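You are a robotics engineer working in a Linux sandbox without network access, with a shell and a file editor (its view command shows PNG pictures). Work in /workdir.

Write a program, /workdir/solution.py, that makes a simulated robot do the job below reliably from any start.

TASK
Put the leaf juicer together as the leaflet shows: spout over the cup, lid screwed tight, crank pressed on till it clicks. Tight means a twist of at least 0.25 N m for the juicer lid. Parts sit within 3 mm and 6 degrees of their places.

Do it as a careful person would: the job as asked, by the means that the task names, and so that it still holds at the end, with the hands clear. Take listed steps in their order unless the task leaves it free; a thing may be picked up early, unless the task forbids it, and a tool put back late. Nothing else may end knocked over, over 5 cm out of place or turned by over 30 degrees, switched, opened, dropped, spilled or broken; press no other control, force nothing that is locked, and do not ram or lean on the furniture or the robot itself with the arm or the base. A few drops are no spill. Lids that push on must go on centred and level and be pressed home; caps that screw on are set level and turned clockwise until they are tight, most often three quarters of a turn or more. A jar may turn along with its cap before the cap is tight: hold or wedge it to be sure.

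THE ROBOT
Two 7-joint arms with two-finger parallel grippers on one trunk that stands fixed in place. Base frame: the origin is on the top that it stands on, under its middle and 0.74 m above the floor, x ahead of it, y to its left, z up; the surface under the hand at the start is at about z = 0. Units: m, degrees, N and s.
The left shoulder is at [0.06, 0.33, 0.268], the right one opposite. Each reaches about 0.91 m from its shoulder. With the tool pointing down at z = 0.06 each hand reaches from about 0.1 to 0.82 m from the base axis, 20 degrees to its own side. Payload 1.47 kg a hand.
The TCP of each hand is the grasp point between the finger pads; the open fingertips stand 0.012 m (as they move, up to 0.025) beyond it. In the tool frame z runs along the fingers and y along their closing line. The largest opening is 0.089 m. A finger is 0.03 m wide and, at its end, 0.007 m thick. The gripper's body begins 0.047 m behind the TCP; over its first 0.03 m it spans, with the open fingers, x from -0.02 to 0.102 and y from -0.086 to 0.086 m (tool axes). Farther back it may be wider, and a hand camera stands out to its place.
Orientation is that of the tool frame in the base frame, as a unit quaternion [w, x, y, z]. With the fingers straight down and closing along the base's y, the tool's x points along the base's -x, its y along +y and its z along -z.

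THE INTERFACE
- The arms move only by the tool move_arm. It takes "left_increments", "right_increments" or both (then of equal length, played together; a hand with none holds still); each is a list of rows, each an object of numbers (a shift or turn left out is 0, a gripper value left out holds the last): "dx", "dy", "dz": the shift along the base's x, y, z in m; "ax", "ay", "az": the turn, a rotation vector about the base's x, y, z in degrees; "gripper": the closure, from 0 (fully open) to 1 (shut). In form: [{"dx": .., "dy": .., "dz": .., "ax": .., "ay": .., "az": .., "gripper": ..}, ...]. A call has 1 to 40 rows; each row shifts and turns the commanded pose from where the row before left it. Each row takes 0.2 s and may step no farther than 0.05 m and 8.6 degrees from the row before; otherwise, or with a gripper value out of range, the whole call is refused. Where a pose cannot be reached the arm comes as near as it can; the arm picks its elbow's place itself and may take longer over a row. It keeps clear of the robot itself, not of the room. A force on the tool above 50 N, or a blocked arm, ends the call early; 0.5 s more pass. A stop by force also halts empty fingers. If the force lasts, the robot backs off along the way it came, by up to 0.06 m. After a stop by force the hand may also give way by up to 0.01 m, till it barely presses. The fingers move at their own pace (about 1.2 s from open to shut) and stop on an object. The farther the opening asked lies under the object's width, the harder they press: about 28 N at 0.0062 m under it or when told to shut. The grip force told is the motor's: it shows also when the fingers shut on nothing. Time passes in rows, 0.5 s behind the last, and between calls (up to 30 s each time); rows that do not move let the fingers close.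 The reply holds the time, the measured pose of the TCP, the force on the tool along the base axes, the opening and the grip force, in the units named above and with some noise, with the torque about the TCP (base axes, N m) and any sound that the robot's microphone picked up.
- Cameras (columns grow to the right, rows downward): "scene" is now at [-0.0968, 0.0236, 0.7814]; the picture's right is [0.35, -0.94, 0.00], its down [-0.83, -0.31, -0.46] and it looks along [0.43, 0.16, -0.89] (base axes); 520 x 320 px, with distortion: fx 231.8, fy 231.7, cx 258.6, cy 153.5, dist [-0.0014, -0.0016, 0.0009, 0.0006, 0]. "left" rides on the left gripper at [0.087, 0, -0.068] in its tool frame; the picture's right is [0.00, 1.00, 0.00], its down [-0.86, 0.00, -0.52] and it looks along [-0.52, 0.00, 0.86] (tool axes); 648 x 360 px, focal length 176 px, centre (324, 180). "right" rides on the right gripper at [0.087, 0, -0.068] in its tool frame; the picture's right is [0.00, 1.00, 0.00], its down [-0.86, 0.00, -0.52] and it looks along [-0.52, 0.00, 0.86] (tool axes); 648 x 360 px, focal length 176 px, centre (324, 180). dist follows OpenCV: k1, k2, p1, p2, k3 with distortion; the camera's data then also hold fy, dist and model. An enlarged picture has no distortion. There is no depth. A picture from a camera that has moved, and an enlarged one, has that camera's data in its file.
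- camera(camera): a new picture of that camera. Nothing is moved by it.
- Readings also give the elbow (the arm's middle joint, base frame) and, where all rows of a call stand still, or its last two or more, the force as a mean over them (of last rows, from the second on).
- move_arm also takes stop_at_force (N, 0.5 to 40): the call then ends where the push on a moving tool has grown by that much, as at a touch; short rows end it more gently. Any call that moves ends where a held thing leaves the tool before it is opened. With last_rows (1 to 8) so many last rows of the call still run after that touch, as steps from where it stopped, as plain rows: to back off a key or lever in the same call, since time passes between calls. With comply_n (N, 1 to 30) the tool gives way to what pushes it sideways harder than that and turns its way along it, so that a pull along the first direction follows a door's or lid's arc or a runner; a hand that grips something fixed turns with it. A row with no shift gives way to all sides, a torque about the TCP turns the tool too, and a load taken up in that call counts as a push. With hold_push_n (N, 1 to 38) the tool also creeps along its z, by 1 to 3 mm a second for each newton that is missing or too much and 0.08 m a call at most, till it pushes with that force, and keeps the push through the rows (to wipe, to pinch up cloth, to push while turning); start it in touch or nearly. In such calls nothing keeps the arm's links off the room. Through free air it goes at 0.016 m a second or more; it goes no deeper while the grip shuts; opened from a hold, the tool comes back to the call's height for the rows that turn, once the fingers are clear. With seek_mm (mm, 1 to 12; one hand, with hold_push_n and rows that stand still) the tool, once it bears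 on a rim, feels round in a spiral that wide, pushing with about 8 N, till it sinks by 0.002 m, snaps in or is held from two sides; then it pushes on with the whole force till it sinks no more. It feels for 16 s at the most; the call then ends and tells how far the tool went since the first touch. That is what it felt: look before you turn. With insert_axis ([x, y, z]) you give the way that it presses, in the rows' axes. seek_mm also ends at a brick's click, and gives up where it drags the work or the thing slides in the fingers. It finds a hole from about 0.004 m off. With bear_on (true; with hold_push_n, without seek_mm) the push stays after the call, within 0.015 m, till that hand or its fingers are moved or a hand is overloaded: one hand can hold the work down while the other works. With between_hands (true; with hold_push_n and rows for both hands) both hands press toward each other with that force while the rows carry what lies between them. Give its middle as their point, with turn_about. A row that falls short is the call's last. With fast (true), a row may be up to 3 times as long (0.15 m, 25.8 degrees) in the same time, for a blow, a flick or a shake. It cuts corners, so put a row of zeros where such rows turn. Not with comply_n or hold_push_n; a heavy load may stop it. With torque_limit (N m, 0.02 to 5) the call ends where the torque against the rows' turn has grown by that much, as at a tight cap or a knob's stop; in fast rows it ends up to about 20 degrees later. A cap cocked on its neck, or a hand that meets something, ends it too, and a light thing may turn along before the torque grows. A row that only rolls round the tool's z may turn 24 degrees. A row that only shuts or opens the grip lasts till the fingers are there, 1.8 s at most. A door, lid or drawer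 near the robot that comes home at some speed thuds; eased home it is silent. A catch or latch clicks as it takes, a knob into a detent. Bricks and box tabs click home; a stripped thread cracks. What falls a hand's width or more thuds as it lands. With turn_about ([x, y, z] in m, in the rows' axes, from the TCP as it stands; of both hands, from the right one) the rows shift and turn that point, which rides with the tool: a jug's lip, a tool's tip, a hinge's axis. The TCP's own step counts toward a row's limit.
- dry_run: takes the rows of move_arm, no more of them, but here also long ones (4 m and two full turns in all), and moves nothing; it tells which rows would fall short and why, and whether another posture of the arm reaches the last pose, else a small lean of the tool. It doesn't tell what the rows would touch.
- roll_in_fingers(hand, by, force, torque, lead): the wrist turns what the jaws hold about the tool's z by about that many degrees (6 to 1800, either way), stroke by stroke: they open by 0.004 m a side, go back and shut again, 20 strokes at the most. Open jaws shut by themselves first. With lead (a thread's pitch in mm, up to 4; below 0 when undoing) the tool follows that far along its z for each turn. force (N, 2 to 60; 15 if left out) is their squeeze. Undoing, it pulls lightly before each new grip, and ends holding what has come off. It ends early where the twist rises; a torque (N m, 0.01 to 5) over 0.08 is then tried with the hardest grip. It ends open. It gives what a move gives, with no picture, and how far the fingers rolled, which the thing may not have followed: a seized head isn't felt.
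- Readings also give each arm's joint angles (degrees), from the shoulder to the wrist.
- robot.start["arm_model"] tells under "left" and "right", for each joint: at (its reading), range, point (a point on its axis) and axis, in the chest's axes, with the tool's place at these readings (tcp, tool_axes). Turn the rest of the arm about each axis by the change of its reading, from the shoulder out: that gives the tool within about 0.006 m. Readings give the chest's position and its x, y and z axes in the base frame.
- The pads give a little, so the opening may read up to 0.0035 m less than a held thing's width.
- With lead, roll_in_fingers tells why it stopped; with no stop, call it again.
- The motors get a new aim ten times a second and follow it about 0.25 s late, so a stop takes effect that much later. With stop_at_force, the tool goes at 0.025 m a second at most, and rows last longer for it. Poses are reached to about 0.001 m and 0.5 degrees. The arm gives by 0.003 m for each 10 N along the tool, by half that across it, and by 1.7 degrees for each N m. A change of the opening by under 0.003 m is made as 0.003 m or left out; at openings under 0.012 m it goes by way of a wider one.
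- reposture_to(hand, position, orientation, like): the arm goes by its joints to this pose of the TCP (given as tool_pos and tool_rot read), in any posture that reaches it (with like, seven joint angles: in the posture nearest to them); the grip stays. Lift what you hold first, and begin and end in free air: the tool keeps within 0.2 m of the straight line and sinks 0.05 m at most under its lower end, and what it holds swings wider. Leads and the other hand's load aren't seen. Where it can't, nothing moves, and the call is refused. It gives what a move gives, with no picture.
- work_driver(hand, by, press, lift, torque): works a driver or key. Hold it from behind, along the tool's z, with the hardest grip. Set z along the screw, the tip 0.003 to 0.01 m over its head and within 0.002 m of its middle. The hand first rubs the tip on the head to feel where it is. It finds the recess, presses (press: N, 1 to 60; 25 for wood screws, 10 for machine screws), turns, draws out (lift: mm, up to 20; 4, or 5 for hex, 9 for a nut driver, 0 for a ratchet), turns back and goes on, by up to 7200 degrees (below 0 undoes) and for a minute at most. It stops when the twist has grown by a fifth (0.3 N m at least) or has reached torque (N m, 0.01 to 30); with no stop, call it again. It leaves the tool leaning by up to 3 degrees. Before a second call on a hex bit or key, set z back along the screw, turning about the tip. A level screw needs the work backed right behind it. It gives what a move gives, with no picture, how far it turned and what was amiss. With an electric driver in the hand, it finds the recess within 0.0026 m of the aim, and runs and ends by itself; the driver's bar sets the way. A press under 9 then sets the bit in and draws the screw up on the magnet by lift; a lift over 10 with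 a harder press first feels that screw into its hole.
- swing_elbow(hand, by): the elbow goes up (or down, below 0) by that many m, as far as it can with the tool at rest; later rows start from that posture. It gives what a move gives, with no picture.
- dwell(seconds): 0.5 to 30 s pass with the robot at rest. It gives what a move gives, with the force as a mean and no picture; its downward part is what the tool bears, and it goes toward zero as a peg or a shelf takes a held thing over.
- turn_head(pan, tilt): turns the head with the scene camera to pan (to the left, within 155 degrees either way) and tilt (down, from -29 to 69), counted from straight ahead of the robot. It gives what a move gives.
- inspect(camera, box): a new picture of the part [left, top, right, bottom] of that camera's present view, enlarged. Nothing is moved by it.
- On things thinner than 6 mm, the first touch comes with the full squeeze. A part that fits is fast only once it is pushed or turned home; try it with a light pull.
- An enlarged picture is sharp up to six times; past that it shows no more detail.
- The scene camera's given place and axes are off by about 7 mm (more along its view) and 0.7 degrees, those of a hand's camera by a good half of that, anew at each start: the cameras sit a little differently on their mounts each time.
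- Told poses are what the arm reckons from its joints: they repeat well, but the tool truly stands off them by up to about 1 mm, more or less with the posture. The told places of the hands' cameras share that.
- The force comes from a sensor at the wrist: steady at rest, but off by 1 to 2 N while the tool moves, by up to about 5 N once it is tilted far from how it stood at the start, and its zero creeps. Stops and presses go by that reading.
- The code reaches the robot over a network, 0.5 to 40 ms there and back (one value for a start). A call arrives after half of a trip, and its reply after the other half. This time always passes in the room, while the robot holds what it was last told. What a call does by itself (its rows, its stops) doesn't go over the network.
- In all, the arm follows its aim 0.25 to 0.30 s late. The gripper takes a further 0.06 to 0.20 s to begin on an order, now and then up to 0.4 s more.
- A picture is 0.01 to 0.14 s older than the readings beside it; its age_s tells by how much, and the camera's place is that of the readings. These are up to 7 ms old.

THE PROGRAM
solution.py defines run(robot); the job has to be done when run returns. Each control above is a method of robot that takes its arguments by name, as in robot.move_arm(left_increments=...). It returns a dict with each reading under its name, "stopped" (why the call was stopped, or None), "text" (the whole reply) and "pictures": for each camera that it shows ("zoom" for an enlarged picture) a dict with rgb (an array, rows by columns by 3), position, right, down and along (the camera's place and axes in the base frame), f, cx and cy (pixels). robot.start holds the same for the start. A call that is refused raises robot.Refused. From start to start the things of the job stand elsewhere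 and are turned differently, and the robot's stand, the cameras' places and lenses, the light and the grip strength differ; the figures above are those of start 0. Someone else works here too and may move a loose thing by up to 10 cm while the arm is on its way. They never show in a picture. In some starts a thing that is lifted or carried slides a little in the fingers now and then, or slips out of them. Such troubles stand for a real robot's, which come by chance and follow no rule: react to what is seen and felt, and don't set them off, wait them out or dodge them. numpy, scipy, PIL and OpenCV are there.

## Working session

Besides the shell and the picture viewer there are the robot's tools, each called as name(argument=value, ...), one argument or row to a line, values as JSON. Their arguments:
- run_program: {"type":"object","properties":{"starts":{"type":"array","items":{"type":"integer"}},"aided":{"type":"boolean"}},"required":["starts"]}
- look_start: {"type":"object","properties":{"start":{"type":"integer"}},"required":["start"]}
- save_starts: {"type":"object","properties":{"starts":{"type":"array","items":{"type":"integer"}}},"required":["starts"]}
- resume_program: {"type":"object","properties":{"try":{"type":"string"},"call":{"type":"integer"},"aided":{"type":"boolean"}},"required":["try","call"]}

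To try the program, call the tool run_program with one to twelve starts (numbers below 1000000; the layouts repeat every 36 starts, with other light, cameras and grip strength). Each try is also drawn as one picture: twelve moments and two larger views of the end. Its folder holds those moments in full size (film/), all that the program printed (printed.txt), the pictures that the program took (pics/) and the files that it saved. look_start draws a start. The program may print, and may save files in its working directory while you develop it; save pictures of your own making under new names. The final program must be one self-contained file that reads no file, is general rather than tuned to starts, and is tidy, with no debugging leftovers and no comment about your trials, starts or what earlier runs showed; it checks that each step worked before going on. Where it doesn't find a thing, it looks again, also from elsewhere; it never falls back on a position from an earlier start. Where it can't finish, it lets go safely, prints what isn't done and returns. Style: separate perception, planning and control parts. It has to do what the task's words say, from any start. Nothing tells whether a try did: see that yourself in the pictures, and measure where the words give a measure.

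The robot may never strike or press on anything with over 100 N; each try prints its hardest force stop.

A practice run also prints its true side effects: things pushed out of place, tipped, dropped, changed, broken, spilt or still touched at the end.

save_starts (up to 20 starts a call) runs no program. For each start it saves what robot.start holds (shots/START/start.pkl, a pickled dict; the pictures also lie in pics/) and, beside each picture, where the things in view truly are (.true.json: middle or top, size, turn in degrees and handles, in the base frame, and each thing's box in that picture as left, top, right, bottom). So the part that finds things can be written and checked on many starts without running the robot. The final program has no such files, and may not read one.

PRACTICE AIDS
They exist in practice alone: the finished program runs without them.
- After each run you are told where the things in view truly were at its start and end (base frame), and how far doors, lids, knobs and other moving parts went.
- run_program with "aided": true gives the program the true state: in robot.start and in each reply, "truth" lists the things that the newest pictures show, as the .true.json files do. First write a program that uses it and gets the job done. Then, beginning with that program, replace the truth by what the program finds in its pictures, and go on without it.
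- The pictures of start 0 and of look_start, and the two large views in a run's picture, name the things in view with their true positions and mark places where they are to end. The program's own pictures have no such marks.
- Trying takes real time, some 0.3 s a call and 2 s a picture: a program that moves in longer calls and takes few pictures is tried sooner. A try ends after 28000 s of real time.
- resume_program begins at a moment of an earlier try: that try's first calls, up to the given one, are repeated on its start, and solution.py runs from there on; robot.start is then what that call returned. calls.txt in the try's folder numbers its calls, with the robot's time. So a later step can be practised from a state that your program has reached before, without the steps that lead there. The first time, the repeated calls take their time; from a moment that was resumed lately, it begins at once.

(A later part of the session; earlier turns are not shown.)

```bash
cd /workdir; cat src/10_geometry.py src/20_models.py src/22_things.py
```

```text
"""Puts the leaf juicer together with two arms.

The parts of the program, in order: geometry, models of the things and of the robot, perception,
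planning, control, and the job itself.
"""

import collections
import contextlib
import dataclasses
import functools
import itertools
import math
import re

import cv2
import numpy as np
from scipy.sparse.csgraph import dijkstra
from scipy.spatial.transform import Rotation

MM = 0.001
X_AXIS, Y_AXIS, Z_AXIS = np.eye(3)
SIDES = ("left", "right")


class Trouble(Exception):
    """A step didn't work out."""

    weight = 1   # how much of the patience with a step it uses up


# ======================================================================================
# Geometry: poses are 4 x 4 matrices, lengths are metres, angles are degrees
# ======================================================================================

def pose(position=(0, 0, 0), rotation=None):
    result = np.eye(4)
    result[:3, 3] = position
    if rotation is not None:
        result[:3, :3] = rotation
    return result


def shift(x=0.0, y=0.0, z=0.0):
    return pose((x, y, z))


def turn(axis, angle):
    return pose(rotation=Rotation.from_rotvec(np.multiply(axis, angle), degrees=True).as_matrix())


def flat_pose(x, y, z=0.0, yaw=0.0):
    """A level pose, or an array of them if any argument is an array."""
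    x, y, z, yaw = np.broadcast_arrays(x, y, z, np.radians(yaw))
    result = np.tile(np.eye(4), (*x.shape, 1, 1))
    result[..., :3, 3] = np.stack([x, y, z], -1)
    result[..., 0, 0] = result[..., 1, 1] = np.cos(yaw)
    result[..., 1, 0], result[..., 0, 1] = np.sin(yaw), -np.sin(yaw)
    return result


def inverse(frame):
    return pose(-frame[:3, :3].T @ frame[:3, 3], frame[:3, :3].T)


def apply(frame, points):
    """Points carried by a pose, or by each of an array of poses."""
    if frame.ndim == 2:
        return np.asarray(points) @ frame[:3, :3].T + frame[:3, 3]
    return points @ frame[:, :3, :3].transpose(0, 2, 1) + frame[:, None, :3, 3]


def twist_pose(twist):
    """Pose of a small motion: three shifts, then a rotation vector in radians."""
    return pose(twist[:3], Rotation.from_rotvec(twist[3:]).as_matrix())


def twist_of(frame):
    return np.r_[frame[:3, 3], Rotation.from_matrix(frame[:3, :3]).as_rotvec()]


def yaw_of(frame):
    return np.degrees(np.arctan2(frame[..., 1, 0], frame[..., 0, 0]))


def tilt_of(frame):
    return np.degrees(np.arccos(np.clip(frame[..., 2, 2], -1, 1)))


def angle_between(first, second):
    return np.degrees(Rotation.from_matrix(first[:3, :3].T @ second[:3, :3]).magnitude())


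def distance(first, second):
    return np.linalg.norm(first[:3, 3] - second[:3, 3])


def wrap(angle):
    return (angle + 180.0) % 360.0 - 180.0


def length(vectors):
    return np.sqrt(np.einsum("...i,...i", vectors, vectors))


def unit(vectors):
    return vectors / (length(vectors)[..., None] + 1e-12)


def gaps_between(points, centres, radii):
    """How far each point lies outside each of these balls."""
    squared = length(points)[..., None] ** 2 - 2 * points @ np.swapaxes(centres, -1, -2) + length(centres)[..., None, :] ** 2
    return np.sqrt(abs(squared)) - radii


def grid(*axes):
    """All combinations of the values on these axes, one row each."""
    return np.stack(np.meshgrid(*axes, indexing="ij"), -1).reshape(-1, len(axes))


def in_batches(function, rows, size):
    """A function's results for many rows, worked out a few at a time to spare memory."""
    return np.concatenate([function(rows[first:first + size]) for first in range(0, len(rows), size)])


class Lathe:
    """A solid of revolution about a line along z, from its (radius, z) profile in mm.

    The profile runs up the outside first. Only the corners listed in `creases` show as edges.
    """

    def __init__(self, profile, paint=None, at=(0, 0), creases=None):
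        self.profile, self.paint = np.array(profile, float) * MM, paint
        self.origin = np.array([*at, 0.0]) * MM
        chosen = range(len(profile)) if creases is None else creases
        self.circles = sorted({tuple(self.profile[i]) for i in chosen if self.profile[i, 0] > 0})

    def edges(self, eye, spacing):
        """Points, tangents and outward nudges along the creases and the outline seen from eye."""
        found = []
        for radius, z in self.circles:
            phi = np.linspace(0, 2 * np.pi, int(2 * np.pi * radius / spacing) + 4, endpoint=False)
            radial = np.c_[np.cos(phi), np.sin(phi), 0 * phi]
            found.append((radius * radial + z * Z_AXIS, np.c_[-radial[:, 1], radial[:, 0], 0 * phi], 0 * radial))
        eye = eye - self.origin
        for (r0, z0), (r1, z1) in zip(self.profile, self.profile[1:]):
            if z1 - z0 < 2 * MM:
                continue
            cosine = (r0 + (r1 - r0) / (z1 - z0) * (eye[2] - z0)) / (np.hypot(*eye[:2]) + 1e-9)
            if abs(cosine) >= 1:
                continue
            count = int((z1 - z0) / spacing) + 1
            share = (np.arange(count)[:, None] + 0.5) / count
            for side in (-1, 1):
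                phi = np.arctan2(eye[1], eye[0]) + side * np.arccos(cosine)
                radial = np.array([np.cos(phi), np.sin(phi), 0])
                foot, along = r0 * radial + z0 * Z_AXIS, (r1 - r0) * radial + (z1 - z0) * Z_AXIS
                found.append((foot + share * along, np.tile(unit(along), (count, 1)),
                              np.tile(0.2 * MM * radial, (count, 1))))
        return [(points + self.origin, tangents, nudges) for points, tangents, nudges in found]

    def first_hit(self, starts, rays, beyond):
        """How far each unit ray runs until it meets the surface, farther than `beyond`."""
        starts = starts - self.origin
        nearest = np.full(len(rays), np.inf)
        aa = (rays[:, :2] ** 2).sum(1)
        ab = (rays[:, :2] * starts[:, :2]).sum(1)
        bb = (starts[:, :2] ** 2).sum(1)
        with np.errstate(divide="ignore", invalid="ignore"):
            for (r0, z0), (r1, z1) in zip(self.profile, self.profile[1:]):
                if abs(z1 - z0) < 1e-7:
                    t = (z0 - starts[:, 2]) / rays[:, 2]
                    squared = aa * t * t + 2 * ab * t + bb
                    hits = [(t, (squared >= min(r0, r1) ** 2) & (squared <= max(r0, r1) ** 2))]
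                else:
                    slope = (r1 - r0) / (z1 - z0)
                    width, growth = r0 + slope * (starts[:, 2] - z0), slope * rays[:, 2]
                    a, b = aa - growth ** 2, ab - width * growth
                    root = np.sqrt(b * b - a * (bb - width ** 2))
                    hits = [(t, abs(starts[:, 2] + t * rays[:, 2] - (z0 + z1) / 2) <= abs(z1 - z0) / 2)
                            for t in ((-b - root) / a, (-b + root) / a)]
                for t, inside in hits:
                    nearest = np.where(inside & (t > beyond) & (t < nearest), t, nearest)
        return nearest

    def gap(self, points):
        """How far points lie outside the cylinder round this solid; below zero inside it."""
        (_, low), (radius, high) = self.profile.min(0), self.profile.max(0)
        aside = length(points[:, :2] - self.origin[:2]) - radius
        above = abs(points[:, 2] - (low + high) / 2) - (high - low) / 2
        return np.hypot(np.maximum(aside, 0), np.maximum(above, 0)) + np.minimum(np.maximum(aside, above), 0)

    def skin(self, spacing):
        points = []
        for (r0, z0), (r1, z1) in zip(self.profile, self.profile[1:]):
            for share in np.linspace(0, 1, int(np.hypot(r1 - r0, z1 - z0) / spacing) + 2):
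                radius, z = r0 + share * (r1 - r0), z0 + share * (z1 - z0)
                phi = np.linspace(0, 2 * np.pi, 4 * int(np.pi / 2 * radius / spacing + 1), endpoint=False)
                points.append(np.c_[radius * np.cos(phi), radius * np.sin(phi), z + 0 * phi])
        return np.unique(np.round(np.vstack(points) + self.origin, 6), axis=0)


class Block:
    """A box from its x, y and z spans in mm. Its edges along the axes in `creases` show."""

    def __init__(self, x, y, z, paint=None, creases=""):
        self.low, self.high = np.sort(np.array([x, y, z], float)).T * MM
        self.paint, self.creases = paint, creases

    def edges(self, eye, spacing):
        lines = [[corner, np.where(np.arange(3) == axis, self.high, corner)]
                 for axis in map("xyz".index, self.creases)
                 for corner in grid(*zip(self.low, self.high)) if corner[axis] == self.low[axis]]
        return Lines(*np.divide(lines, MM)).edges(eye, spacing)

    def first_hit(self, starts, rays, beyond):
        with np.errstate(divide="ignore", invalid="ignore"):
            low, high = (self.low - starts) / rays, (self.high - starts) / rays
            enter, leave = np.minimum(low, high).max(1), np.maximum(low, high).min(1)
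        return np.where((leave > enter) & (leave > beyond), np.maximum(enter, beyond), np.inf)

    def gap(self, points):
        outside = np.maximum(self.low - points, points - self.high)
        return length(np.maximum(outside, 0)) + np.minimum(np.maximum.reduce(list(outside.T)), 0)

    def skin(self, spacing):
        points = grid(*[np.linspace(a, b, int((b - a) / spacing) + 2) for a, b in zip(self.low, self.high)])
        return points[((points == self.low) | (points == self.high)).any(1)]


class Balls:
    """Spheres, from their centres and radii in metres."""

    def __init__(self, centres, radii):
        self.centres, self.radii = centres, radii

    def first_hit(self, starts, rays, beyond):
        along = rays @ self.centres.T - (rays * starts).sum(1, keepdims=True)
        squared = (starts ** 2).sum(1, keepdims=True) - 2 * starts @ self.centres.T + (self.centres ** 2).sum(1)
        inside = along ** 2 - squared + self.radii ** 2
        return np.where((inside > 0) & (along > beyond), along - np.sqrt(abs(inside)), np.inf).min(1)

    def gap(self, points):
        return gaps_between(points, self.centres, self.radii).min(1)

    def skin(self, spacing):
        return np.vstack([self.centres + self.radii[:, None] * way for way in np.r_[np.eye(3), -np.eye(3)]])


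class Lines:
    """Straight edges that belong to no solid of their own, as runs of corners in mm."""

    def __init__(self, *runs):
        self.ends = [(np.multiply(a, MM), np.multiply(b, MM)) for run in runs for a, b in zip(run, run[1:])]

    def edges(self, eye, spacing):
        found = []
        for start, end in self.ends:
            count = int(np.linalg.norm(end - start) / spacing) + 1
            points = start + (np.arange(count)[:, None] + 0.5) / count * (end - start)
            found.append((points, np.tile(unit(end - start), (count, 1)), 0 * points))
        return found

    def skin(self, spacing):
        return np.vstack(self.ends)


class Shape:
    """Solids that move as one. A clear shape hides nothing, not even its own far edges."""

    def __init__(self, *solids, lines=None, clear=False):
        self.solids, self.clear = solids, clear
        self.drawn = solids + ((lines,) if lines else ())

    def first_hit(self, frame, starts, rays, beyond=0.0):
        """For each solid, how far the rays run until they meet it."""
        starts, rays = apply(inverse(frame), starts), rays @ frame[:3, :3]
        starts = np.broadcast_to(starts, rays.shape)
        return np.array([solid.first_hit(starts, rays, beyond) for solid in self.solids])

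    def gap(self, frame, points):
        """How far points lie outside the placed shape; far off, it is somewhat less than that."""
        local = apply(inverse(frame), np.reshape(points, (-1, 3)))
        gaps = length(local - self.middle) - self.radius
        near = gaps < 0.15
        if near.any():
            gaps[near] = functools.reduce(np.minimum, [solid.gap(local[near]) for solid in self.solids])
        return gaps.reshape(np.shape(points)[:-1])

    def visible_edges(self, eye, spacing):
        """Edge points and their tangents that the shape doesn't hide from an eye in its own frame."""
        pieces = [piece for solid in self.drawn for piece in solid.edges(eye, spacing)]
        points, tangents, nudges = map(np.vstack, zip(*pieces))
        if self.clear:
            return points, tangents
        starts = points + nudges
        seen = np.isinf(self.first_hit(np.eye(4), starts, unit(eye - starts), 0.3 * MM)).all(0)
        return points[seen], tangents[seen]

    def sketch(self, eye, count):
        """A small picture of the shape from an eye in its own frame.

        For each cell: a point, which is on the shape if that shows there, its paint, and how many cells away it shows.
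        """
        across = unit(np.cross(self.middle - eye, [0.01, 0.02, 1]))
        upward = unit(np.cross(across, self.middle - eye))
        points = self.middle + grid(*[np.linspace(-1.25, 1.25, count) * self.radius] * 2) @ [across, upward]
        rays = unit(points - eye)
        hits = self.first_hit(np.eye(4), eye, rays)
        met = np.isfinite(hits).any(0)
        points[met] = eye + rays[met] * hits.min(0)[met, None]
        away = cv2.distanceTransform((~met).reshape(count, count).astype(np.uint8), cv2.DIST_L2, 3).ravel()
        return points, np.array([solid.paint for solid in self.solids])[hits.argmin(0)], away

    def skin(self):
        return np.vstack([solid.skin(14 * MM) for solid in self.solids or self.drawn])

    def middle(self):
        return (self.skin.min(0) + self.skin.max(0)) / 2

    def radius(self):
        return np.linalg.norm(self.skin - self.middle, axis=1).max() * 1.03


# ======================================================================================
# Models: the robot's body, the furniture and the juicer's parts (sizes in mm)
# ======================================================================================

WIDEST = 0.0888
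TOOL_DOWN = turn(Y_AXIS, 180)
CAMERA_MOUNT = shift(0.087, 0, -0.068) @ turn(Y_AXIS, -31.13) @ turn(Z_AXIS, 90)
ARM_FOOT = Shape(Lathe([(0, 0), (64, 0), (64, 14), (0, 14)]), Lathe([(0, 14), (50, 14), (50, 320), (0, 320)]),
                 Block((-105, 0), (-25, 25), (10, 60)))
ARM_KEEP_OUT = Shape(Lathe([(0, 0), (75, 0), (75, 125), (0, 125)]), Lathe([(0, 125), (67, 125), (67, 320), (0, 320)]),
                     Block((-105, 0), (-25, 25), (10, 60)))
MAST = Shape(Lathe([(0, 0), (50, 0), (50, 88), (0, 88)]), Block((-110, 73), (-26, 26), (88, 107)),
             Balls(np.linspace((0, 0, 0.11), (-0.14, 0, 0.66), 30), np.full(30, 0.02)))

# Rods that fill out the right arm when it stands straight up: link, both ends measured from the
# shoulder, radius. The left arm is its mirror image.
ARM_RODS = (
    (2, (0, 82, 0), (0, 82, 50), 52),
    (2, (0, 70, 80), (0, 0, 130), 50),
    (2, (0, 0, 130), (0, 0, 190), 48),
    (3, (0, 0, 190), (52, -20, 293), 50),
    (4, (52, 55, 293), (-25, 50, 380), 48),
    (4, (-25, 30, 400), (-25, 0, 450), 46),
    (5, (-25, 0, 450), (-25, 0, 540), 44),
    (5, (-25, 30, 570), (-25, 50, 636), 40),
    (6, (-25, -15, 636), (-101, 0, 636), 42),
    (6, (-101, 0, 610), (-101, 0, 690), 42),
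    (7, (-101, 0, 715), (-101, 0, 730), 47),
)


def fingertip(opening):
    """How far the fingertips stand beyond the tool's centre point at this opening."""
    return np.sqrt(0.055 ** 2 - (opening / 2 - 0.0089) ** 2) - 0.03004


@functools.cache
def gripper(opening_mm):
    """The hand with its camera, in the tool's frame."""
    half, tip = opening_mm / 2, fingertip(opening_mm * MM) / MM
    fingers = [Block((-width, width), (side * inner, side * outer), span) for side in (1, -1)
               for width, inner, outer, span in ((16, half, half + 7, (tip - 41, tip)),
                                                 (9.5, half + 7, half + 14, (tip - 42, tip - 9)),
                                                 (16, half + 3, half + 22, (tip - 62, tip - 36)),
                                                 (8, half + 15, 60 + 0.64 * half, (-88, tip - 52)))]
    return Shape(*fingers, Block((-28, 28), (-53, 53), (-100, -46)), Block((-38, 38), (-50, 50), (-150, -100)),
                 Block((-59, -30), (-17, 17), (-119, -82)), Block((35, 80), (-6, 6), (-126, -85)),
                 Block((74, 111), (-15, 15), (-99, -63)))


def hand_balls(opening):
    """Centres and radii of balls that wrap the hand, in the tool's frame."""
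    half, tip = opening / MM / 2, fingertip(opening) / MM
    pairs = [(0, half + 6, tip - 15, 22), (0, half + 14, tip - 46, 26), (0, 0.64 * half + 36, -62, 30), (0, 22, -80, 42)]
    balls = np.array([(x, side * y, z, radius) for x, y, z, radius in pairs for side in (1, -1)]
                     + [(0, 0, -125, 54), (92, 0, -81, 29), (58, 0, -105, 26), (-44, 0, -100, 26)]) * MM
    return balls[:, :3], balls[:, 3]


def finger_outline(opening):
    """The fingers' edges that the hand's own camera sees against the background."""
    tip, runs = fingertip(opening) / MM, []
    for side in (1, -1):
        for run in ([(16.7, 7.05, -4), (16.7, 7.05, -9)], [(9.4, 13.75, -16), (9.4, 13.75, -34)],
                    [(13, 3.5, 1.3), (13, 6.5, 1.3)], [(9, 0, -2.2), (-9, 0, -2.2)],
                    [(-13.9, 0.15, -7), (-13.9, 0.15, -34)]):
            runs.append([(x, side * (opening / MM / 2 + y), tip + z) for x, y, z in run])
    return Shape(lines=Lines(*runs), clear=True)


def square(half, z):
    return [(half, half, z), (-half, half, z), (-half, -half, z), (half, -half, z), (half, half, z)]


BASE = Shape(
    Block((-60, 116), (-50, 50), (2.2, 9), "pine", "xy"), Block((-57, 113), (-47, 47), (0, 12), "pine"),
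    Block((-27, 27), (-27, 27), (12, 78), "pine"),
    *[Block(x, y, (78, 90), "pine") for side in ((19, 27), (-19, -27)) for x, y in ((side, (-27, 27)), ((-27, 27), side))],
    Lathe([(30.8, 12), (30.8, 15.6), (27.05, 15.6), (27.05, 12)], "pine", at=(66.7, 0)),
    *[Lathe([(4.5, 12), (2.9, 14.8), (0, 14.8)], "steel", at=(x, y), creases=[1]) for x in (-48, 104) for y in (-38, 38)],
    lines=Lines(square(27, 90), square(19, 90), square(19, 78), square(27, 12),
                *[[(x, y, 12), (x, y, 90)] for x in (-27, 27) for y in (-27, 27)]))
CUP = Shape(Lathe([(0, 0), (26, 0), (26, 52), (24.2, 52), (24.6, 2.4), (0, 2.4)], "glass"), clear=True)
SIEVE = Shape(Lathe([(0, 0), (20.2, 0), (22.2, 2.8), (22.2, 3.2), (0, 3.2)], "steel", creases=[1, 2]),
              Lathe([(22.2, 3.2), (22.2, 14), (26.75, 14), (26.75, 24), (23.6, 24), (19.5, 20), (19.5, 3.2)], "orange",
                    creases=range(1, 7)))
BOWL_BODY = Shape(Lathe([(0, 13.5), (26, 13.5), (26, 70), (23.75, 70), (22.5, 68.7), (22.5, 18.4), (0, 18.4)], "white"),
                  Block((-17.85, 17.85), (-17.85, 17.85), (0, 13.5), "white", "xyz"))
SPOUT = Shape(Block((24, 58.2), (-7, 7), (14.5, 16.5), "white"),
              *[Block((24, 58.2), y, (14.5, 25.7), "white", "xy") for y in ((5.2, 7), (-5.2, -7))])
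BOWL = Shape(*BOWL_BODY.solids, *SPOUT.solids)
BASKET = Shape(Lathe([(0, 0), (19.8, 0), (21.8, 2), (21.8, 50.5), (21.8, 61), (20.25, 61)], "steel"),
               Lathe([(20.25, 61), (19, 59.7), (19, 2.7), (0, 2.7)], "dim", creases=[1, 2]))
RING = Shape(Lathe([(26, 0), (26, 9.8), (22.75, 9.8), (22.75, 0), (26, 0)], "red"))
AUGER = Shape(Lathe([(0, 0), (15, 0), (17.6, 2.1), (17.6, 50), (13.6, 50), (13.6, 55.4), (0, 55.4)], "brown",
                    creases=[1, 2, 5]),
              Lathe([(6, 55.4), (6, 103.1), (4.2, 105), (0, 105)], "steel"))
LID = Shape(Lathe([(26.7, 22.5), (26.7, 0), (30.2, 0), (30.2, 25.5), (7, 25.5), (7, 22.5), (26.7, 22.5)], "lime"),
            Lathe([(9.2, 25.5), (9.2, 42.8), (7.4, 42.8), (7.4, 25.5)], "lime", at=(-19.2, 0), creases=[0, 1, 2]))
CRANK = Shape(Lathe([(6.6, 15), (6.6, 0), (11, 0), (11, 19), (9.5, 20.6), (0, 20.6)], "steel", creases=[1, 2, 3, 4]),
              Block((8, 57), (-7.4, 7.4), (0.2, 5.8), "steel", "x"),
              Lathe([(0, 0), (11, 0), (11, 7.3), (0, 7.3)], "steel", at=(65, 0)),
              Lathe([(8.2, 7.3), (11, 12.9), (11, 39.2), (8, 42.2), (0, 42.2)], "black", at=(65, 0)))

# The table's frame lies in the middle of its top, with y toward the wall behind it.
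TABLE_HALF = np.array([0.70, 0.43])
TABLE = Shape(lines=Lines([(700, 430, 0), (-700, 430, 0), (-700, -430, 0), (700, -430, 0), (700, 430, 0)]), clear=True)
WALLS = Shape(Block((-1500, 1500), (430, 900), (-100, 1500)), Block((980, 1500), (-1500, 900), (-100, 1500)))
LEAFLET = Shape(Block((-210, 210), (0, 3), (0, 300), "paper", "xz"), Block((75, 195), (-1, 0), (12, 85), "pine", "xz"),
                Block((-195, -115), (-1, 0), (200, 240), "pine"),
                Block((-210, 210), (3, 165), (90, 140)), Block((-210, 210), (3, 90), (45, 225)))


@dataclasses.dataclass(frozen=True)
class Grip:
    """A way to hold a part, in mm and degrees."""

    width: float
    point: tuple           # where the fingers aim, in the part's frame
    pitch: float = 0       # angle of the fingers to the part's -z
    roll: float = 0        # turn of the hand about the fingers
    past: float = 0        # how far the fingertips go beyond the point
    aside: float = 0       # how far the hand stands off the point along its closing line
    corner: float = 0      # and along its x, so that slanting fingers hold with their lower corners
    spare: float = 16      # how much wider the fingers come on
    bearings: tuple = tuple(range(0, 360, 15))

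    @property
    def coming(self):
        return self.width + self.spare

    @property
    def leaving(self):
        return self.width + min(self.spare, 12)

    def hold(self, bearing):
        """The tool's pose in the part's frame."""
        return (pose(np.multiply(self.point, MM)) @ turn(Z_AXIS, bearing) @ turn(Y_AXIS, self.pitch) @ TOOL_DOWN
                @ turn(Z_AXIS, self.roll) @ pose(np.multiply((self.corner, self.aside, self.past), MM))
                @ shift(z=-fingertip(self.width * MM)))


UPRIGHT = (0, 25, -25)
ALL_ROUND = (*UPRIGHT, 45, -45, 65, -65, 90, -90, 115, -115, 135, -135, 155, -155, 180)


def grips(width, point, pitches=ALL_ROUND, past=0, **options):
    """Ways to take a round part across. The more they come from the side, the farther they go past its axis."""
    return tuple(Grip(width, point, pitch, past=past * abs(math.sin(math.radians(pitch))), **options) for pitch in pitches)


def end_grips(width, point, **options):
    """Ways to take a lying part by its two ends."""
    return tuple(Grip(width, point, 90, roll, **options) for roll in (90, -90))


@dataclasses.dataclass(eq=False)
class Thing:
    name: str
    shape: Shape
    rests: tuple = ((0, 0),)   # tilt and roll of each way it can lie on the table
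    usual: int = 1             # how many of the first rests are usual ones
    plain: bool = False        # whether it looks the same all round its z
    keyed: bool = False        # whether it fits only when turned like the base
    grips: tuple = ()          # those from which it can be fitted
    other_grips: tuple = ()    # those that only serve to put it elsewhere or to turn it over
    seat: tuple = (0, 0)       # x and z in the base's frame at which it comes to rest when put in
    guides: tuple = ()         # the things that it slides over or into, with the z at which it meets each

    def rest_poses(self):
        tipped = [turn(X_AXIS, tilt) @ turn(Z_AXIS, roll) for tilt, roll in self.rests]
        return [shift(z=-apply(frame, self.shape.skin)[:, 2].min()) @ frame for frame in tipped]

    @property
    def seat_pose(self):
        return shift(self.seat[0] * MM, 0, self.seat[1] * MM)


ANY_WAY_UP = ((0, 0), (90, 0), (180, 0))
leaflet = Thing("leaflet", LEAFLET, rests=((-27.8, 0),))
base = Thing("base", BASE)
cup = Thing("cup", CUP, ANY_WAY_UP, plain=True, seat=(66.7, 12), guides=((base, 15.6),),
            grips=grips(52, (0, 0, 30), UPRIGHT),
            other_grips=grips(52, (0, 0, 28), past=8) + end_grips(52, (0, 0, 26), past=6))
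sieve = Thing("sieve", SIEVE, ANY_WAY_UP, plain=True, seat=(66.7, 50), guides=((base, 64),),
              grips=grips(53.5, (0, 0, 15), UPRIGHT),
              other_grips=grips(53.5, (0, 0, 15), (45, -45, 90, -90), past=6) + grips(44.4, (0, 0, 11), ALL_ROUND[-5:]))
bowl = Thing("bowl", BOWL, ((0, 0), (90, -20), (90, 200), (180, 0)), keyed=True, seat=(0, 78), guides=((base, 90),),
             grips=grips(52, (0, 0, 46), UPRIGHT, bearings=tuple(range(90, 271, 15))),
             other_grips=grips(52, (0, 0, 49), past=7) + grips(52, (0, 0, 34), ALL_ROUND[-7:], past=7))
basket = Thing("basket", BASKET, ANY_WAY_UP, plain=True, seat=(0, 97), guides=((bowl, 148),),
               grips=(Grip(43.6, (0, 0, 52)), *grips(43.6, (0, 0, 48), UPRIGHT[1:])),
               other_grips=grips(43.6, (0, 0, 31), past=8) + end_grips(61, (0, 0, 30.5), past=4))
ring = Thing("seal ring", RING, plain=True, seat=(0, 148), guides=((basket, 158),),
             grips=tuple(Grip(8.5, (0, 0, 5.5), aside=aside, spare=10.5) for aside in (21.5, -21.5)),
             other_grips=tuple(Grip(8.5, (0, 0, 2.5), pitch, aside=aside, corner=math.copysign(15, pitch), spare=10.5)
                               for pitch in (45, 25, -25) for aside in (21.5, -21.5)))
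auger = Thing("auger", AUGER, ((0, 0), (90, 0)), plain=True, seat=(0, 99.5), guides=((basket, 158),),
              grips=grips(12, (0, 0, 76), UPRIGHT),
              other_grips=grips(12, (0, 0, 80), ALL_ROUND[3:], past=5) + grips(35.2, (0, 0, 30), past=5))
lid = Thing("lid", LID, ((0, 0), (157, -90), (90, 90)), seat=(0, 144), guides=((auger, 205), (ring, 158), (bowl, 148)),
            grips=(Grip(60.4, (0, 0, 9)),), other_grips=grips(60.4, (0, 0, 12), past=6))
crank = Thing("crank", CRANK, ((90, 0), (-90, 0), (0, 0)), usual=2, keyed=True, seat=(0, 191.5), guides=((auger, 205),),
              grips=(Grip(22, (0, 0, 4), bearings=(0, 180)),),
              other_grips=grips(22, (65, 0, 28), past=3) + end_grips(20.6, (0, 0, 10.3), past=2)
              + end_grips(42.2, (65, 0, 21.1), past=2))
HUB_PRESS = Grip(0, (0, 0, 20.6), past=-4, spare=0)
PARTS = (cup, sieve, bowl, basket, ring, auger, lid, crank)
SEARCH_ORDER = (lid, sieve, ring, auger, bowl, cup, basket, crank)   # those that could pass for others come last
```

```bash
cd /workdir; cat src/25_arm.py src/27_world.py src/30_views.py src/35_fit.py
```

```text
class Arm:
    """One arm's chain of joints. Postures are rows of seven angles in radians."""

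    def __init__(self, model, chest):
        points = apply(chest, model["point"])
        self.axes = unit(np.array(model["axis"])) @ chest[:3, :3].T
        self.home = chest @ pose(model["tcp"], Rotation.from_matrix(np.transpose(model["tool_axes"])).as_matrix())
        for joint, angle in enumerate(model["at"]):
            undo = pose(points[joint]) @ turn(self.axes[joint], -angle) @ pose(-points[joint])
            points[joint:], self.home = apply(undo, points[joint:]), undo @ self.home
            self.axes[joint:] = self.axes[joint:] @ undo[:3, :3].T
        self.points, self.shoulder = points, points[1]
        self.foot = shift(*self.shoulder[:2])
        self.handed, self.outward = np.sign(self.axes[0, 2]), np.sign(self.shoulder[1])
        self.roll_turn = np.sign(self.axes[6] @ self.home[:3, 2]) * np.eye(7)[6]   # rolls the tool about its z
        self.limits = np.radians(model["range"]).T
        self.skews = np.cross(np.eye(3), self.axes[:, None])
        balls = [(link, self.shoulder + np.multiply(place, (MM, self.handed * MM, MM)), radius * MM)
                 for link, start, end, radius in ARM_RODS
                 for place in np.linspace(start, end, int(np.linalg.norm(np.subtract(end, start)) / 40) + 2)]
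        self.ball_links, self.ball_centres, self.ball_radii = map(np.array, zip(*balls))

    def links(self, postures):
        """How each link has moved from where it is when the arm stands straight up."""
        moved = np.tile(np.eye(4), (len(postures), 8, 1, 1))
        angles = postures[:, :, None, None]
        spins = np.eye(3) + np.sin(angles) * self.skews + (1 - np.cos(angles)) * (self.skews @ self.skews)
        moved[:, 1:, :3, :3] = spins
        moved[:, 1:, :3, 3] = self.points - (spins @ self.points[..., None])[..., 0]
        for joint in range(1, 7):
            moved[:, joint + 1] = moved[:, joint] @ moved[:, joint + 1]
        return moved

    def tools(self, postures):
        return self.links(postures)[:, 7] @ self.home

    def balls(self, postures, in_hand=np.empty((0, 3))):
        """Where the centres of the balls that fill the arm are, followed by some points of the tool's frame."""
        moved = self.links(postures)
        return np.concatenate([*(apply(moved[:, link], self.ball_centres[self.ball_links == link]) for link in range(2, 8)),
                               apply(moved[:, 7] @ self.home, in_hand)], 1)

    def solve(self, targets, postures, rounds=8, locked=()):
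        """Postures that put the tool on the targets with the least turning, and whether each does."""
        for _ in range(rounds):
            moved = self.links(postures)
            tools, spins = moved[:, 7] @ self.home, moved[:, :7, :3, :3]
            axes = (spins @ self.axes[..., None])[..., 0]
            levers = tools[:, None, :3, 3] - moved[:, :7, :3, 3] - (spins @ self.points[..., None])[..., 0]
            effects = np.concatenate([np.cross(axes, levers), 0.3 * axes], 2)
            effects[:, list(locked)] = 0
            twists = Rotation.from_matrix(targets[:, :3, :3] @ tools[:, :3, :3].transpose(0, 2, 1)).as_rotvec()
            errors = np.c_[targets[:, :3, 3] - tools[:, :3, 3], 0.3 * twists]
            damped = effects.transpose(0, 2, 1) @ effects + 1e-4 * np.eye(6)
            steps = (effects @ np.linalg.solve(damped, errors[..., None]))[..., 0]
            postures = postures + steps / np.maximum(1, abs(steps).max(1, keepdims=True) / 0.5)
        return postures, np.linalg.norm(errors, axis=1) < 0.5 * MM

    def postures(self, targets, swivel):
        """Elbow-up postures for the targets, with the upper arm rolled by this angle."""
        away = targets[:, :3, 3] - 0.25 * targets[:, :3, 2] - self.shoulder
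        seeds = np.tile(np.radians([0, 0, swivel, 110, 0, 70, 0]), (len(targets), 1))
        seeds[:, 0] = self.handed * np.arctan2(away[:, 1], away[:, 0]) - 0.7 * seeds[:, 2]
        roll = self.tools(seeds)[:, :3, :3].transpose(0, 2, 1) @ targets[:, :3, :3]
        seeds += np.arctan2(roll[:, 1, 0] - roll[:, 0, 1], roll[:, 0, 0] + roll[:, 1, 1])[:, None] * self.roll_turn
        postures, solved = self.solve(targets, seeds, 16, locked=[2])
        return np.radians(wrap(np.degrees(postures))), solved

    def past_mast(self, postures):
        """Whether the hand has swung inward as far as the mast, or farther."""
        x, y = (self.tools(postures)[:, :2, 3] - self.shoulder[:2]).T
        return np.degrees(np.arctan2(self.outward * y, x)) < -95

    def slack(self, postures):
        """How many degrees the nearest joint stop is away."""
        return np.degrees(np.minimum(postures - self.limits[0], self.limits[1] - postures)).min(-1)


class World:
    """What is known so far of the robot and of the things round it."""

    def __init__(self, start):
        chest = pose(start["chest position"], np.transpose(start["chest axes"]))
        self.arms = {side: Arm(start["arm_model"][side], chest) for side in SIDES}
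        self.postures, self.tools, self.openings = {}, {}, {}
        self.table = None
        self.places = {}    # poses of the things that stand somewhere
        self.fitted = []    # the parts that are in the juicer
        self.loads = {}     # for a hand that holds a part: the part and its pose in the tool's frame
        self.ways = {thing: thing.rest_poses[:thing.usual] for thing in (base, *PARTS)}   # how each may lie now
        self.trails = {}    # where the parts were last that have been lost
        self.read(start)

    def read(self, reply):
        for side in SIDES:
            rotation = Rotation.from_quat(np.roll(reply[f"{side}_tool_rot"], -1)).as_matrix()
            self.tools[side] = pose(reply[f"{side}_tool_pos"], rotation)
            self.postures[side] = np.radians(reply[f"{side}_joint angles"])
            self.openings[side] = reply[f"{side}_opening"]

    def load_pose(self, side):
        return self.tools[side] @ self.loads[side][1]

    def unload(self, side):
        """Notes that a part has left the fingers where they are. Gives the part."""
        part = self.loads[side][0]
        self.places[part] = self.load_pose(side)
        del self.loads[side]
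        return part

    def middle(self, thing):
        return apply(self.places[thing], thing.shape.middle)

    def changed_near(self, part, before):
        """Whether a part or anything near it lies otherwise than at these earlier places."""
        return any(thing not in before or length(apply(frame - before[thing], thing.shape.skin)).max() > 8 * MM
                   for thing, frame in self.places.items() if length(self.middle(thing) - self.middle(part)) < 0.2)

    def loose_parts(self):
        held = [part for part, _ in self.loads.values()]
        return [part for part in SEARCH_ORDER if part not in self.fitted + held]

    def lose(self, part):
        """Notes that a part may now lie anywhere and any way up."""
        if part in self.places:
            self.trails[part] = self.places.pop(part)[:3, 3]
        self.ways[part] = part.rest_poses

    def things(self, without=()):
        """The placed shapes of what stands on the table or is held."""
        held = [(part, self.load_pose(side)) for side, (part, _) in self.loads.items()]
        return [(thing.shape, frame) for thing, frame in [*self.places.items(), *held] if thing not in without]

    def stands(self, foot=ARM_FOOT):
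        """The placed shapes of those parts of the robot that never move."""
        return [(MAST, np.eye(4))] + [(foot, arm.foot) for arm in self.arms.values()]

    def keep_outs(self):
        """The stands with the space round them into which the robot won't take a hand."""
        return self.stands(ARM_KEEP_OUT)

    def body(self, side):
        """The placed shapes of an arm and its hand."""
        arm = self.arms[side]
        return [(Shape(Balls(arm.balls(self.postures[side][None])[0], arm.ball_radii)), np.eye(4)),
                (gripper(round(self.openings[side] / MM)), self.tools[side])]

    def robot_shapes(self):
        return self.stands() + self.body("left") + self.body("right")

    def on_table(self, points, margin):
        return (abs(apply(inverse(self.table), points)[:, :2]) < TABLE_HALF - margin).all(1)

    def table_points(self, spacing, margin, z=0.0):
        spans = [np.arange(margin - half, half - margin, spacing) for half in TABLE_HALF]
        return apply(self.table, grid(*spans, [z]))


def room_at(points, solids):
    """How far points lie from the nearest of these placed shapes."""
    return np.min([shape.gap(frame, points) for shape, frame in solids], axis=0)


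# ======================================================================================
# Perception: pictures and views
# ======================================================================================

# Redness, blueness and lightness of each paint beside the table's, and how much they vary.
TABLE_PAINT = ((0, 0, -0.05), (0.014, 0.018, 0.35))
PAINTS = {
    "white": ((-0.042, 0.092, -0.2), (0.017, 0.032, 0.5)),
    "paper": ((-0.04, 0.09, 0.15), (0.025, 0.03, 0.3)),
    "steel": ((-0.035, 0.09, -0.25), (0.027, 0.042, 0.4)),
    "dim": ((-0.072, 0.19, -0.85), (0.025, 0.055, 0.5)),
    "black": ((-0.052, 0.17, -1.1), (0.035, 0.065, 0.35)),
    "glass": ((-0.09, 0.078, -0.05), (0.024, 0.027, 0.22)),
    "tile": ((-0.14, 0.06, -0.1), (0.025, 0.03, 0.35)),
    "brown": ((0.15, 0.05, -1.1), (0.065, 0.06, 0.4)),
    "red": ((0.8, 0.06, -0.75), (0.3, 0.07, 0.45)),
    "orange": ((0.51, -0.5, -0.6), (0.11, 0.22, 0.4)),
    "lime": ((-0.48, -0.59, -0.5), (0.11, 0.17, 0.45)),
    "pine": ((-0.48, -0.05, -0.8), (0.12, 0.07, 0.45)),
}


def paint_numbers(names):
    return np.array([list(PAINTS).index(name) for name in names], int)


@functools.cache
def paints_of(shape):
    return paint_numbers({solid.paint for solid in shape.solids} & set(PAINTS))


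class Lens:
    """What is learnt about a camera: how it truly sits, and the colour that the table has in it."""

    def __init__(self):
        self.correction = np.eye(4)
        self.table_tint = None


class Picture:
    """A camera's picture, and the maps of colours and edges that are drawn from it."""

    def __init__(self, shot, lens):
        self.lens, self.rgb = lens, np.asarray(shot["rgb"])
        self.size = np.array(self.rgb.shape[1::-1])
        self.focal, self.centre = shot["f"], np.array([shot["cx"], shot["cy"]]) - 0.5
        self.grains = {}

    def shows(self, pixels, margin=2):
        off = abs(pixels - (self.size - 1) / 2) - ((self.size - 1) / 2 - margin)
        return np.maximum(off[..., 0], off[..., 1]) < 0

    def read(self, image, pixels, *layer):
        """Values of a map of this picture, which may be coarser than the picture."""
        row, column = (np.clip((pixels[..., axis] + 0.5) * (count / self.size[axis]), 0, count - 1).astype(int)
                       for axis, count in zip((1, 0), image.shape))
        return image[(row, column, *layer)]

    def tones(self):
        return cv2.GaussianBlur(np.log(np.float32(self.rgb) + 25), (0, 0), 0.8)

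    def tints(self):
        """Redness, blueness and lightness, such that a shadow changes only the last."""
        red, green, blue = cv2.split(cv2.GaussianBlur(np.log(np.float32(self.rgb) + 6), (0, 0), 0.8))
        light = (red + green + blue) / 3
        return np.dstack([red - green, blue - green - 0.07 * light, light])

    def density(self, paint):
        """How likely each pixel's colour is for a paint."""
        centre, spread = np.float32(paint)
        scaled = cv2.transform(self.tints, np.c_[np.eye(3), -centre - self.lens.table_tint] / spread[:, None])
        return cv2.pow(cv2.transform(scaled * scaled, np.array([[1, 1, 1, 6]]) / 6), -4) / spread.prod()

    def table_odds(self):
        """From -1 to 1, whether the table's top is what the picture shows around each pixel."""
        return np.clip(4 * cv2.blur(1 / (1 + 300 / self.density(TABLE_PAINT)), (7, 7)) - 2.6, -1, 1)

    def paint_odds(self):
        """From -1 to 1, whether each pixel shows a paint rather than the table or anything else."""
        table = self.density(TABLE_PAINT)
        return np.dstack([np.float16(2 / (1 + (table + 0.04 / math.prod(paint[1])) / self.density(paint)) - 1)
                          for paint in PAINTS.values()])

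    def grain(self, blur):
        """Edge directions as doubled angles: of length near 1 on a clear edge, near 0 on a plain area."""
        if blur and blur not in self.grains:
            self.grains[blur] = cv2.GaussianBlur(self.grain(0), (0, 0), blur)
        elif blur not in self.grains:
            dx, dy = (cv2.Sobel(self.tones, cv2.CV_32F, *order, scale=0.125) for order in ((1, 0), (0, 1)))
            xx, xy, yy = (cv2.GaussianBlur((a * b).sum(2), (0, 0), 0.7) for a, b in ((dx, dx), (dx, dy), (dy, dy)))
            floor = max(4 * float(np.quantile(xx + yy, 0.25)), 1e-4)
            self.grains[0] = np.dstack([xx - yy, 2 * xy]) / (xx + yy + floor)[..., None]
        return self.grains[blur]

    def edge_support(self, pixels, normals, blur=0):
        """How well the picture's edges agree with these, from -1 to 1."""
        grain, nx, ny = self.read(self.grain(blur), pixels), normals[..., 0], normals[..., 1]
        return grain[..., 0] * (nx * nx - ny * ny) + grain[..., 1] * 2 * nx * ny

    def nearest_edges(self, pixels, normals, reach):
        """Offsets along the normals to the best edge within reach (in pixels), and how clear each is."""
        offsets = np.arange(-reach - 1.5, reach + 1.6, 0.5)
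        tangents = np.c_[normals[:, 1], -normals[:, 0]]
        profile = 0
        for aside in (-2, 0, 2):
            spots = ((pixels + aside * tangents)[:, None] + offsets[:, None] * normals[:, None]).astype(np.float32)
            profile = profile + cv2.remap(self.tones, spots, None, cv2.INTER_CUBIC, borderMode=cv2.BORDER_REPLICATE) / 3
        slope = np.linalg.norm(profile[:, 2:] - profile[:, :-2], axis=2)
        before, here, after = slope[:, :-2], slope[:, 1:-1], slope[:, 2:]
        clarity = here ** 2 / (here ** 2 + 0.02 ** 2)
        merit = ((here >= before) & (here > after)) * clarity * here ** 0.25 / (1 + (offsets[2:-2] / reach) ** 2)
        rows, best = np.arange(len(pixels)), merit.argmax(1)
        a, b, c = before[rows, best], here[rows, best], after[rows, best]
        offset = offsets[2:-2][best] + np.clip(0.25 * (c - a) / np.maximum(2 * b - a - c, 1e-6), -0.25, 0.25)
        aligned = np.clip(1 + self.edge_support(pixels + offset[:, None] * normals, normals), 0, 1)
        return offset, clarity[rows, best] * (merit[rows, best] > 0) * aligned


class View:
    """A picture with its camera's pose, and with the placed shapes that are known to cover parts of it."""

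    def __init__(self, picture, frame, screens=()):
        self.picture, self.frame, self.screens = picture, frame, list(screens)
        self.eye, self.into_camera = frame[:3, 3], inverse(frame)

    def behind(self, screens):
        return View(self.picture, self.frame, self.screens + screens)

    def among(self, things):
        """As `behind`, but where a thing doesn't show in its own paints, something else may lie before it."""
        view = self.behind(things)
        view.uncovered = self.uncovered.copy()
        for shape, frame in things:
            odds = np.float32(self.picture.paint_odds[..., paints_of(shape)]).max(2)
            view.uncovered &= self.free_of([(shape, frame)]) | (cv2.resize(odds, view.uncovered.shape[::-1]) < -0.5)
        return view

    def project(self, points):
        local = apply(self.into_camera, points)
        return local[..., :2] / np.maximum(local[..., 2:], 1e-3) * self.picture.focal + self.picture.centre

    def pixel_size(self, points):
        return np.maximum(apply(self.into_camera, points)[..., 2], 0.02) / self.picture.focal

    def normals(self, points, tangents):
        """Pixels of edge points, and the directions across the edges there."""
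        pixels = self.project(points)
        along = unit(self.project(points + 0.1 * MM * tangents) - pixels)
        return pixels, np.stack([-along[..., 1], along[..., 0]], -1)

    def free_of(self, screens):
        """A coarse map of where none of these screens covers the picture."""
        columns, rows = self.picture.size // 3
        pixels = (grid(range(rows), range(columns))[:, ::-1] + 0.5) * self.picture.size / (columns, rows) - 0.5
        rays = unit(np.c_[(pixels - self.picture.centre) / self.picture.focal, np.ones(len(pixels))])
        free = np.isinf(in_batches(lambda some: range_to(screens, self.eye, some), rays @ self.frame[:3, :3].T, 5000))
        return cv2.erode(free.reshape(rows, columns).astype(np.uint8), np.ones((3, 3))) > 0

    def uncovered(self):
        return self.free_of(self.screens)

    def sees(self, pixels):
        return self.picture.shows(pixels) & self.picture.read(self.uncovered, pixels)

    def sample(self, image, points, *layer):
        """Values of a map of the picture at these points; 0 where they can't be seen."""
        pixels = self.project(points)
        return np.float32(self.picture.read(image, pixels, *layer)) * self.sees(pixels)

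    def edges_of(self, shape, frame):
        """Points and tangents along the edges of a placed shape that are in view, and which share these are."""
        spacing = max(4 * self.pixel_size(apply(frame, shape.middle)), shape.radius / 40)
        points, tangents = shape.visible_edges(apply(inverse(frame), self.eye), spacing)
        points, tangents = apply(frame, points), tangents @ frame[:3, :3].T
        seen = (self.picture.shows(self.project(points), 4)
                & (range_to(self.screens, self.eye, unit(points - self.eye)) > np.linalg.norm(points - self.eye, axis=1)))
        return points[seen], tangents[seen], seen.sum() / max(len(seen), 1)

    def paint_blob(self, paints, points, radius):
        """By how much some paints are commoner within a radius of these points than just beyond it."""
        size = self.picture.size
        sums = cv2.integral(np.float32(self.picture.paint_odds[..., paints]).max(2).clip(0)
                            * cv2.resize(self.uncovered.astype(np.float32), tuple(map(int, size))))
        pixels, half = self.project(points), radius / self.pixel_size(points)[:, None]

        def total(reach):
            (left, top), (right, bottom) = (np.clip(pixels + way * reach, 0, size).astype(int).T for way in (-1, 1))
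            return sums[bottom, right] - sums[bottom, left] - sums[top, right] + sums[top, left]

        return (total(half) - (total(3 * half) - total(2 * half)) / 5) / (2 * half[:, 0]) ** 2


def range_to(solids, eye, rays):
    """How far rays from an eye run before they meet one of these placed shapes, its own housing apart."""
    nearest = np.full(len(rays), np.inf)
    for shape, frame in solids:
        centre = apply(frame, shape.middle) - eye
        spare = centre @ centre - shape.radius ** 2
        near = rays @ centre > (np.sqrt(spare) if spare > 0 else -np.inf)
        if near.any():
            hits = shape.first_hit(frame, eye, rays[near])
            nearest[near] = np.minimum(nearest[near], np.where(hits > 0.03, hits, np.inf).min(0))
    return nearest


# ======================================================================================
# Perception: measuring poses by edges
# ======================================================================================

@dataclasses.dataclass
class Fit:
    frame: np.ndarray
    agreement: float    # share of the edges in view that the pictures show where they should be
    in_view: float      # share of the edges that is in view


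class Slack:
    """How far a pose may be off: three shifts in mm and three turns, along and about the axes of a pivot."""

    def __init__(self, expected, shifts, turns, pivot=None):
        self.expected = expected
        self.pivot = pose(expected[:3, 3]) if pivot is None else pivot
        self.spread = np.r_[np.multiply(shifts, MM), np.radians(turns)]

    def frame(self, twist):
        return self.pivot @ twist_pose(twist) @ inverse(self.pivot) @ self.expected

    def effects(self, view, points, pixels, normals):
        """How many pixels each edge point moves across its edge for each unit of a twist."""
        nudged = view.project(points + 0.1 * MM * self.pivot[:3, :3].T[:, None])
        push = ((nudged - pixels) * normals).sum(2).T / (0.1 * MM)
        return np.c_[push, np.cross(apply(inverse(self.pivot), points), push)]


def refine(sights, slack, twist, reaches):
    """Draws shapes onto the nearest edges in pictures. `sights` holds pairs of a view and a shape."""
    for reach in reaches:
        rows, shares = [], []
        for view, shape in sights:
            points, tangents, share = view.edges_of(shape, slack.frame(twist))
            shares.append(share)
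            if len(points):
                pixels, normals = view.normals(points, tangents)
                rows.append((slack.effects(view, points, pixels, normals),
                             *view.picture.nearest_edges(pixels, normals, reach)))
        if not rows:
            return Fit(slack.expected, 0.0, 0.0)
        effects, offsets, clarity = map(np.concatenate, zip(*rows))
        step = np.zeros(6)
        for tolerance in np.geomspace(reach, max(0.8, reach / 4), 8):
            weights = 0.2 * clarity / (1 + ((offsets - effects @ step) / tolerance) ** 2) ** 2
            step = np.linalg.solve(effects.T @ (effects * weights[:, None]) + np.diag(slack.spread ** -2),
                                   effects.T @ (weights * offsets) - twist / slack.spread ** 2)
        twist = twist + step
    return Fit(slack.frame(twist), np.mean(clarity * (abs(offsets - effects @ step) < 1)), max(shares))


def measure(sights, slack, tries=3):
    """The pose within the slack that best lays the shapes on their edges in the pictures."""
    twists = np.random.default_rng(0).normal(size=(2000, 6)) * 1.3 * slack.spread
    support = -0.004 * ((twists / slack.spread) ** 2).sum(1)
    for view, shape in sights:
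        points, tangents, _ = view.edges_of(shape, slack.expected)
        if len(points):
            points, tangents = (array[::len(points) // 150 + 1] for array in (points, tangents))
            moves = twists[:, None, :3] + np.cross(twists[:, None, 3:], apply(inverse(slack.pivot), points))
            pixels = view.project(points + moves @ slack.pivot[:3, :3].T)
            support += (view.picture.edge_support(pixels, view.normals(points, tangents)[1], 2)
                        * view.picture.shows(pixels)).mean(1) / len(sights)
    starts = [np.zeros(6), *twists[np.argsort(-support)[:tries]]]
    return max((refine(sights, slack, twist, (6, 4, 2.5, 2, 1.5)) for twist in starts), key=lambda fit: fit.agreement)
```

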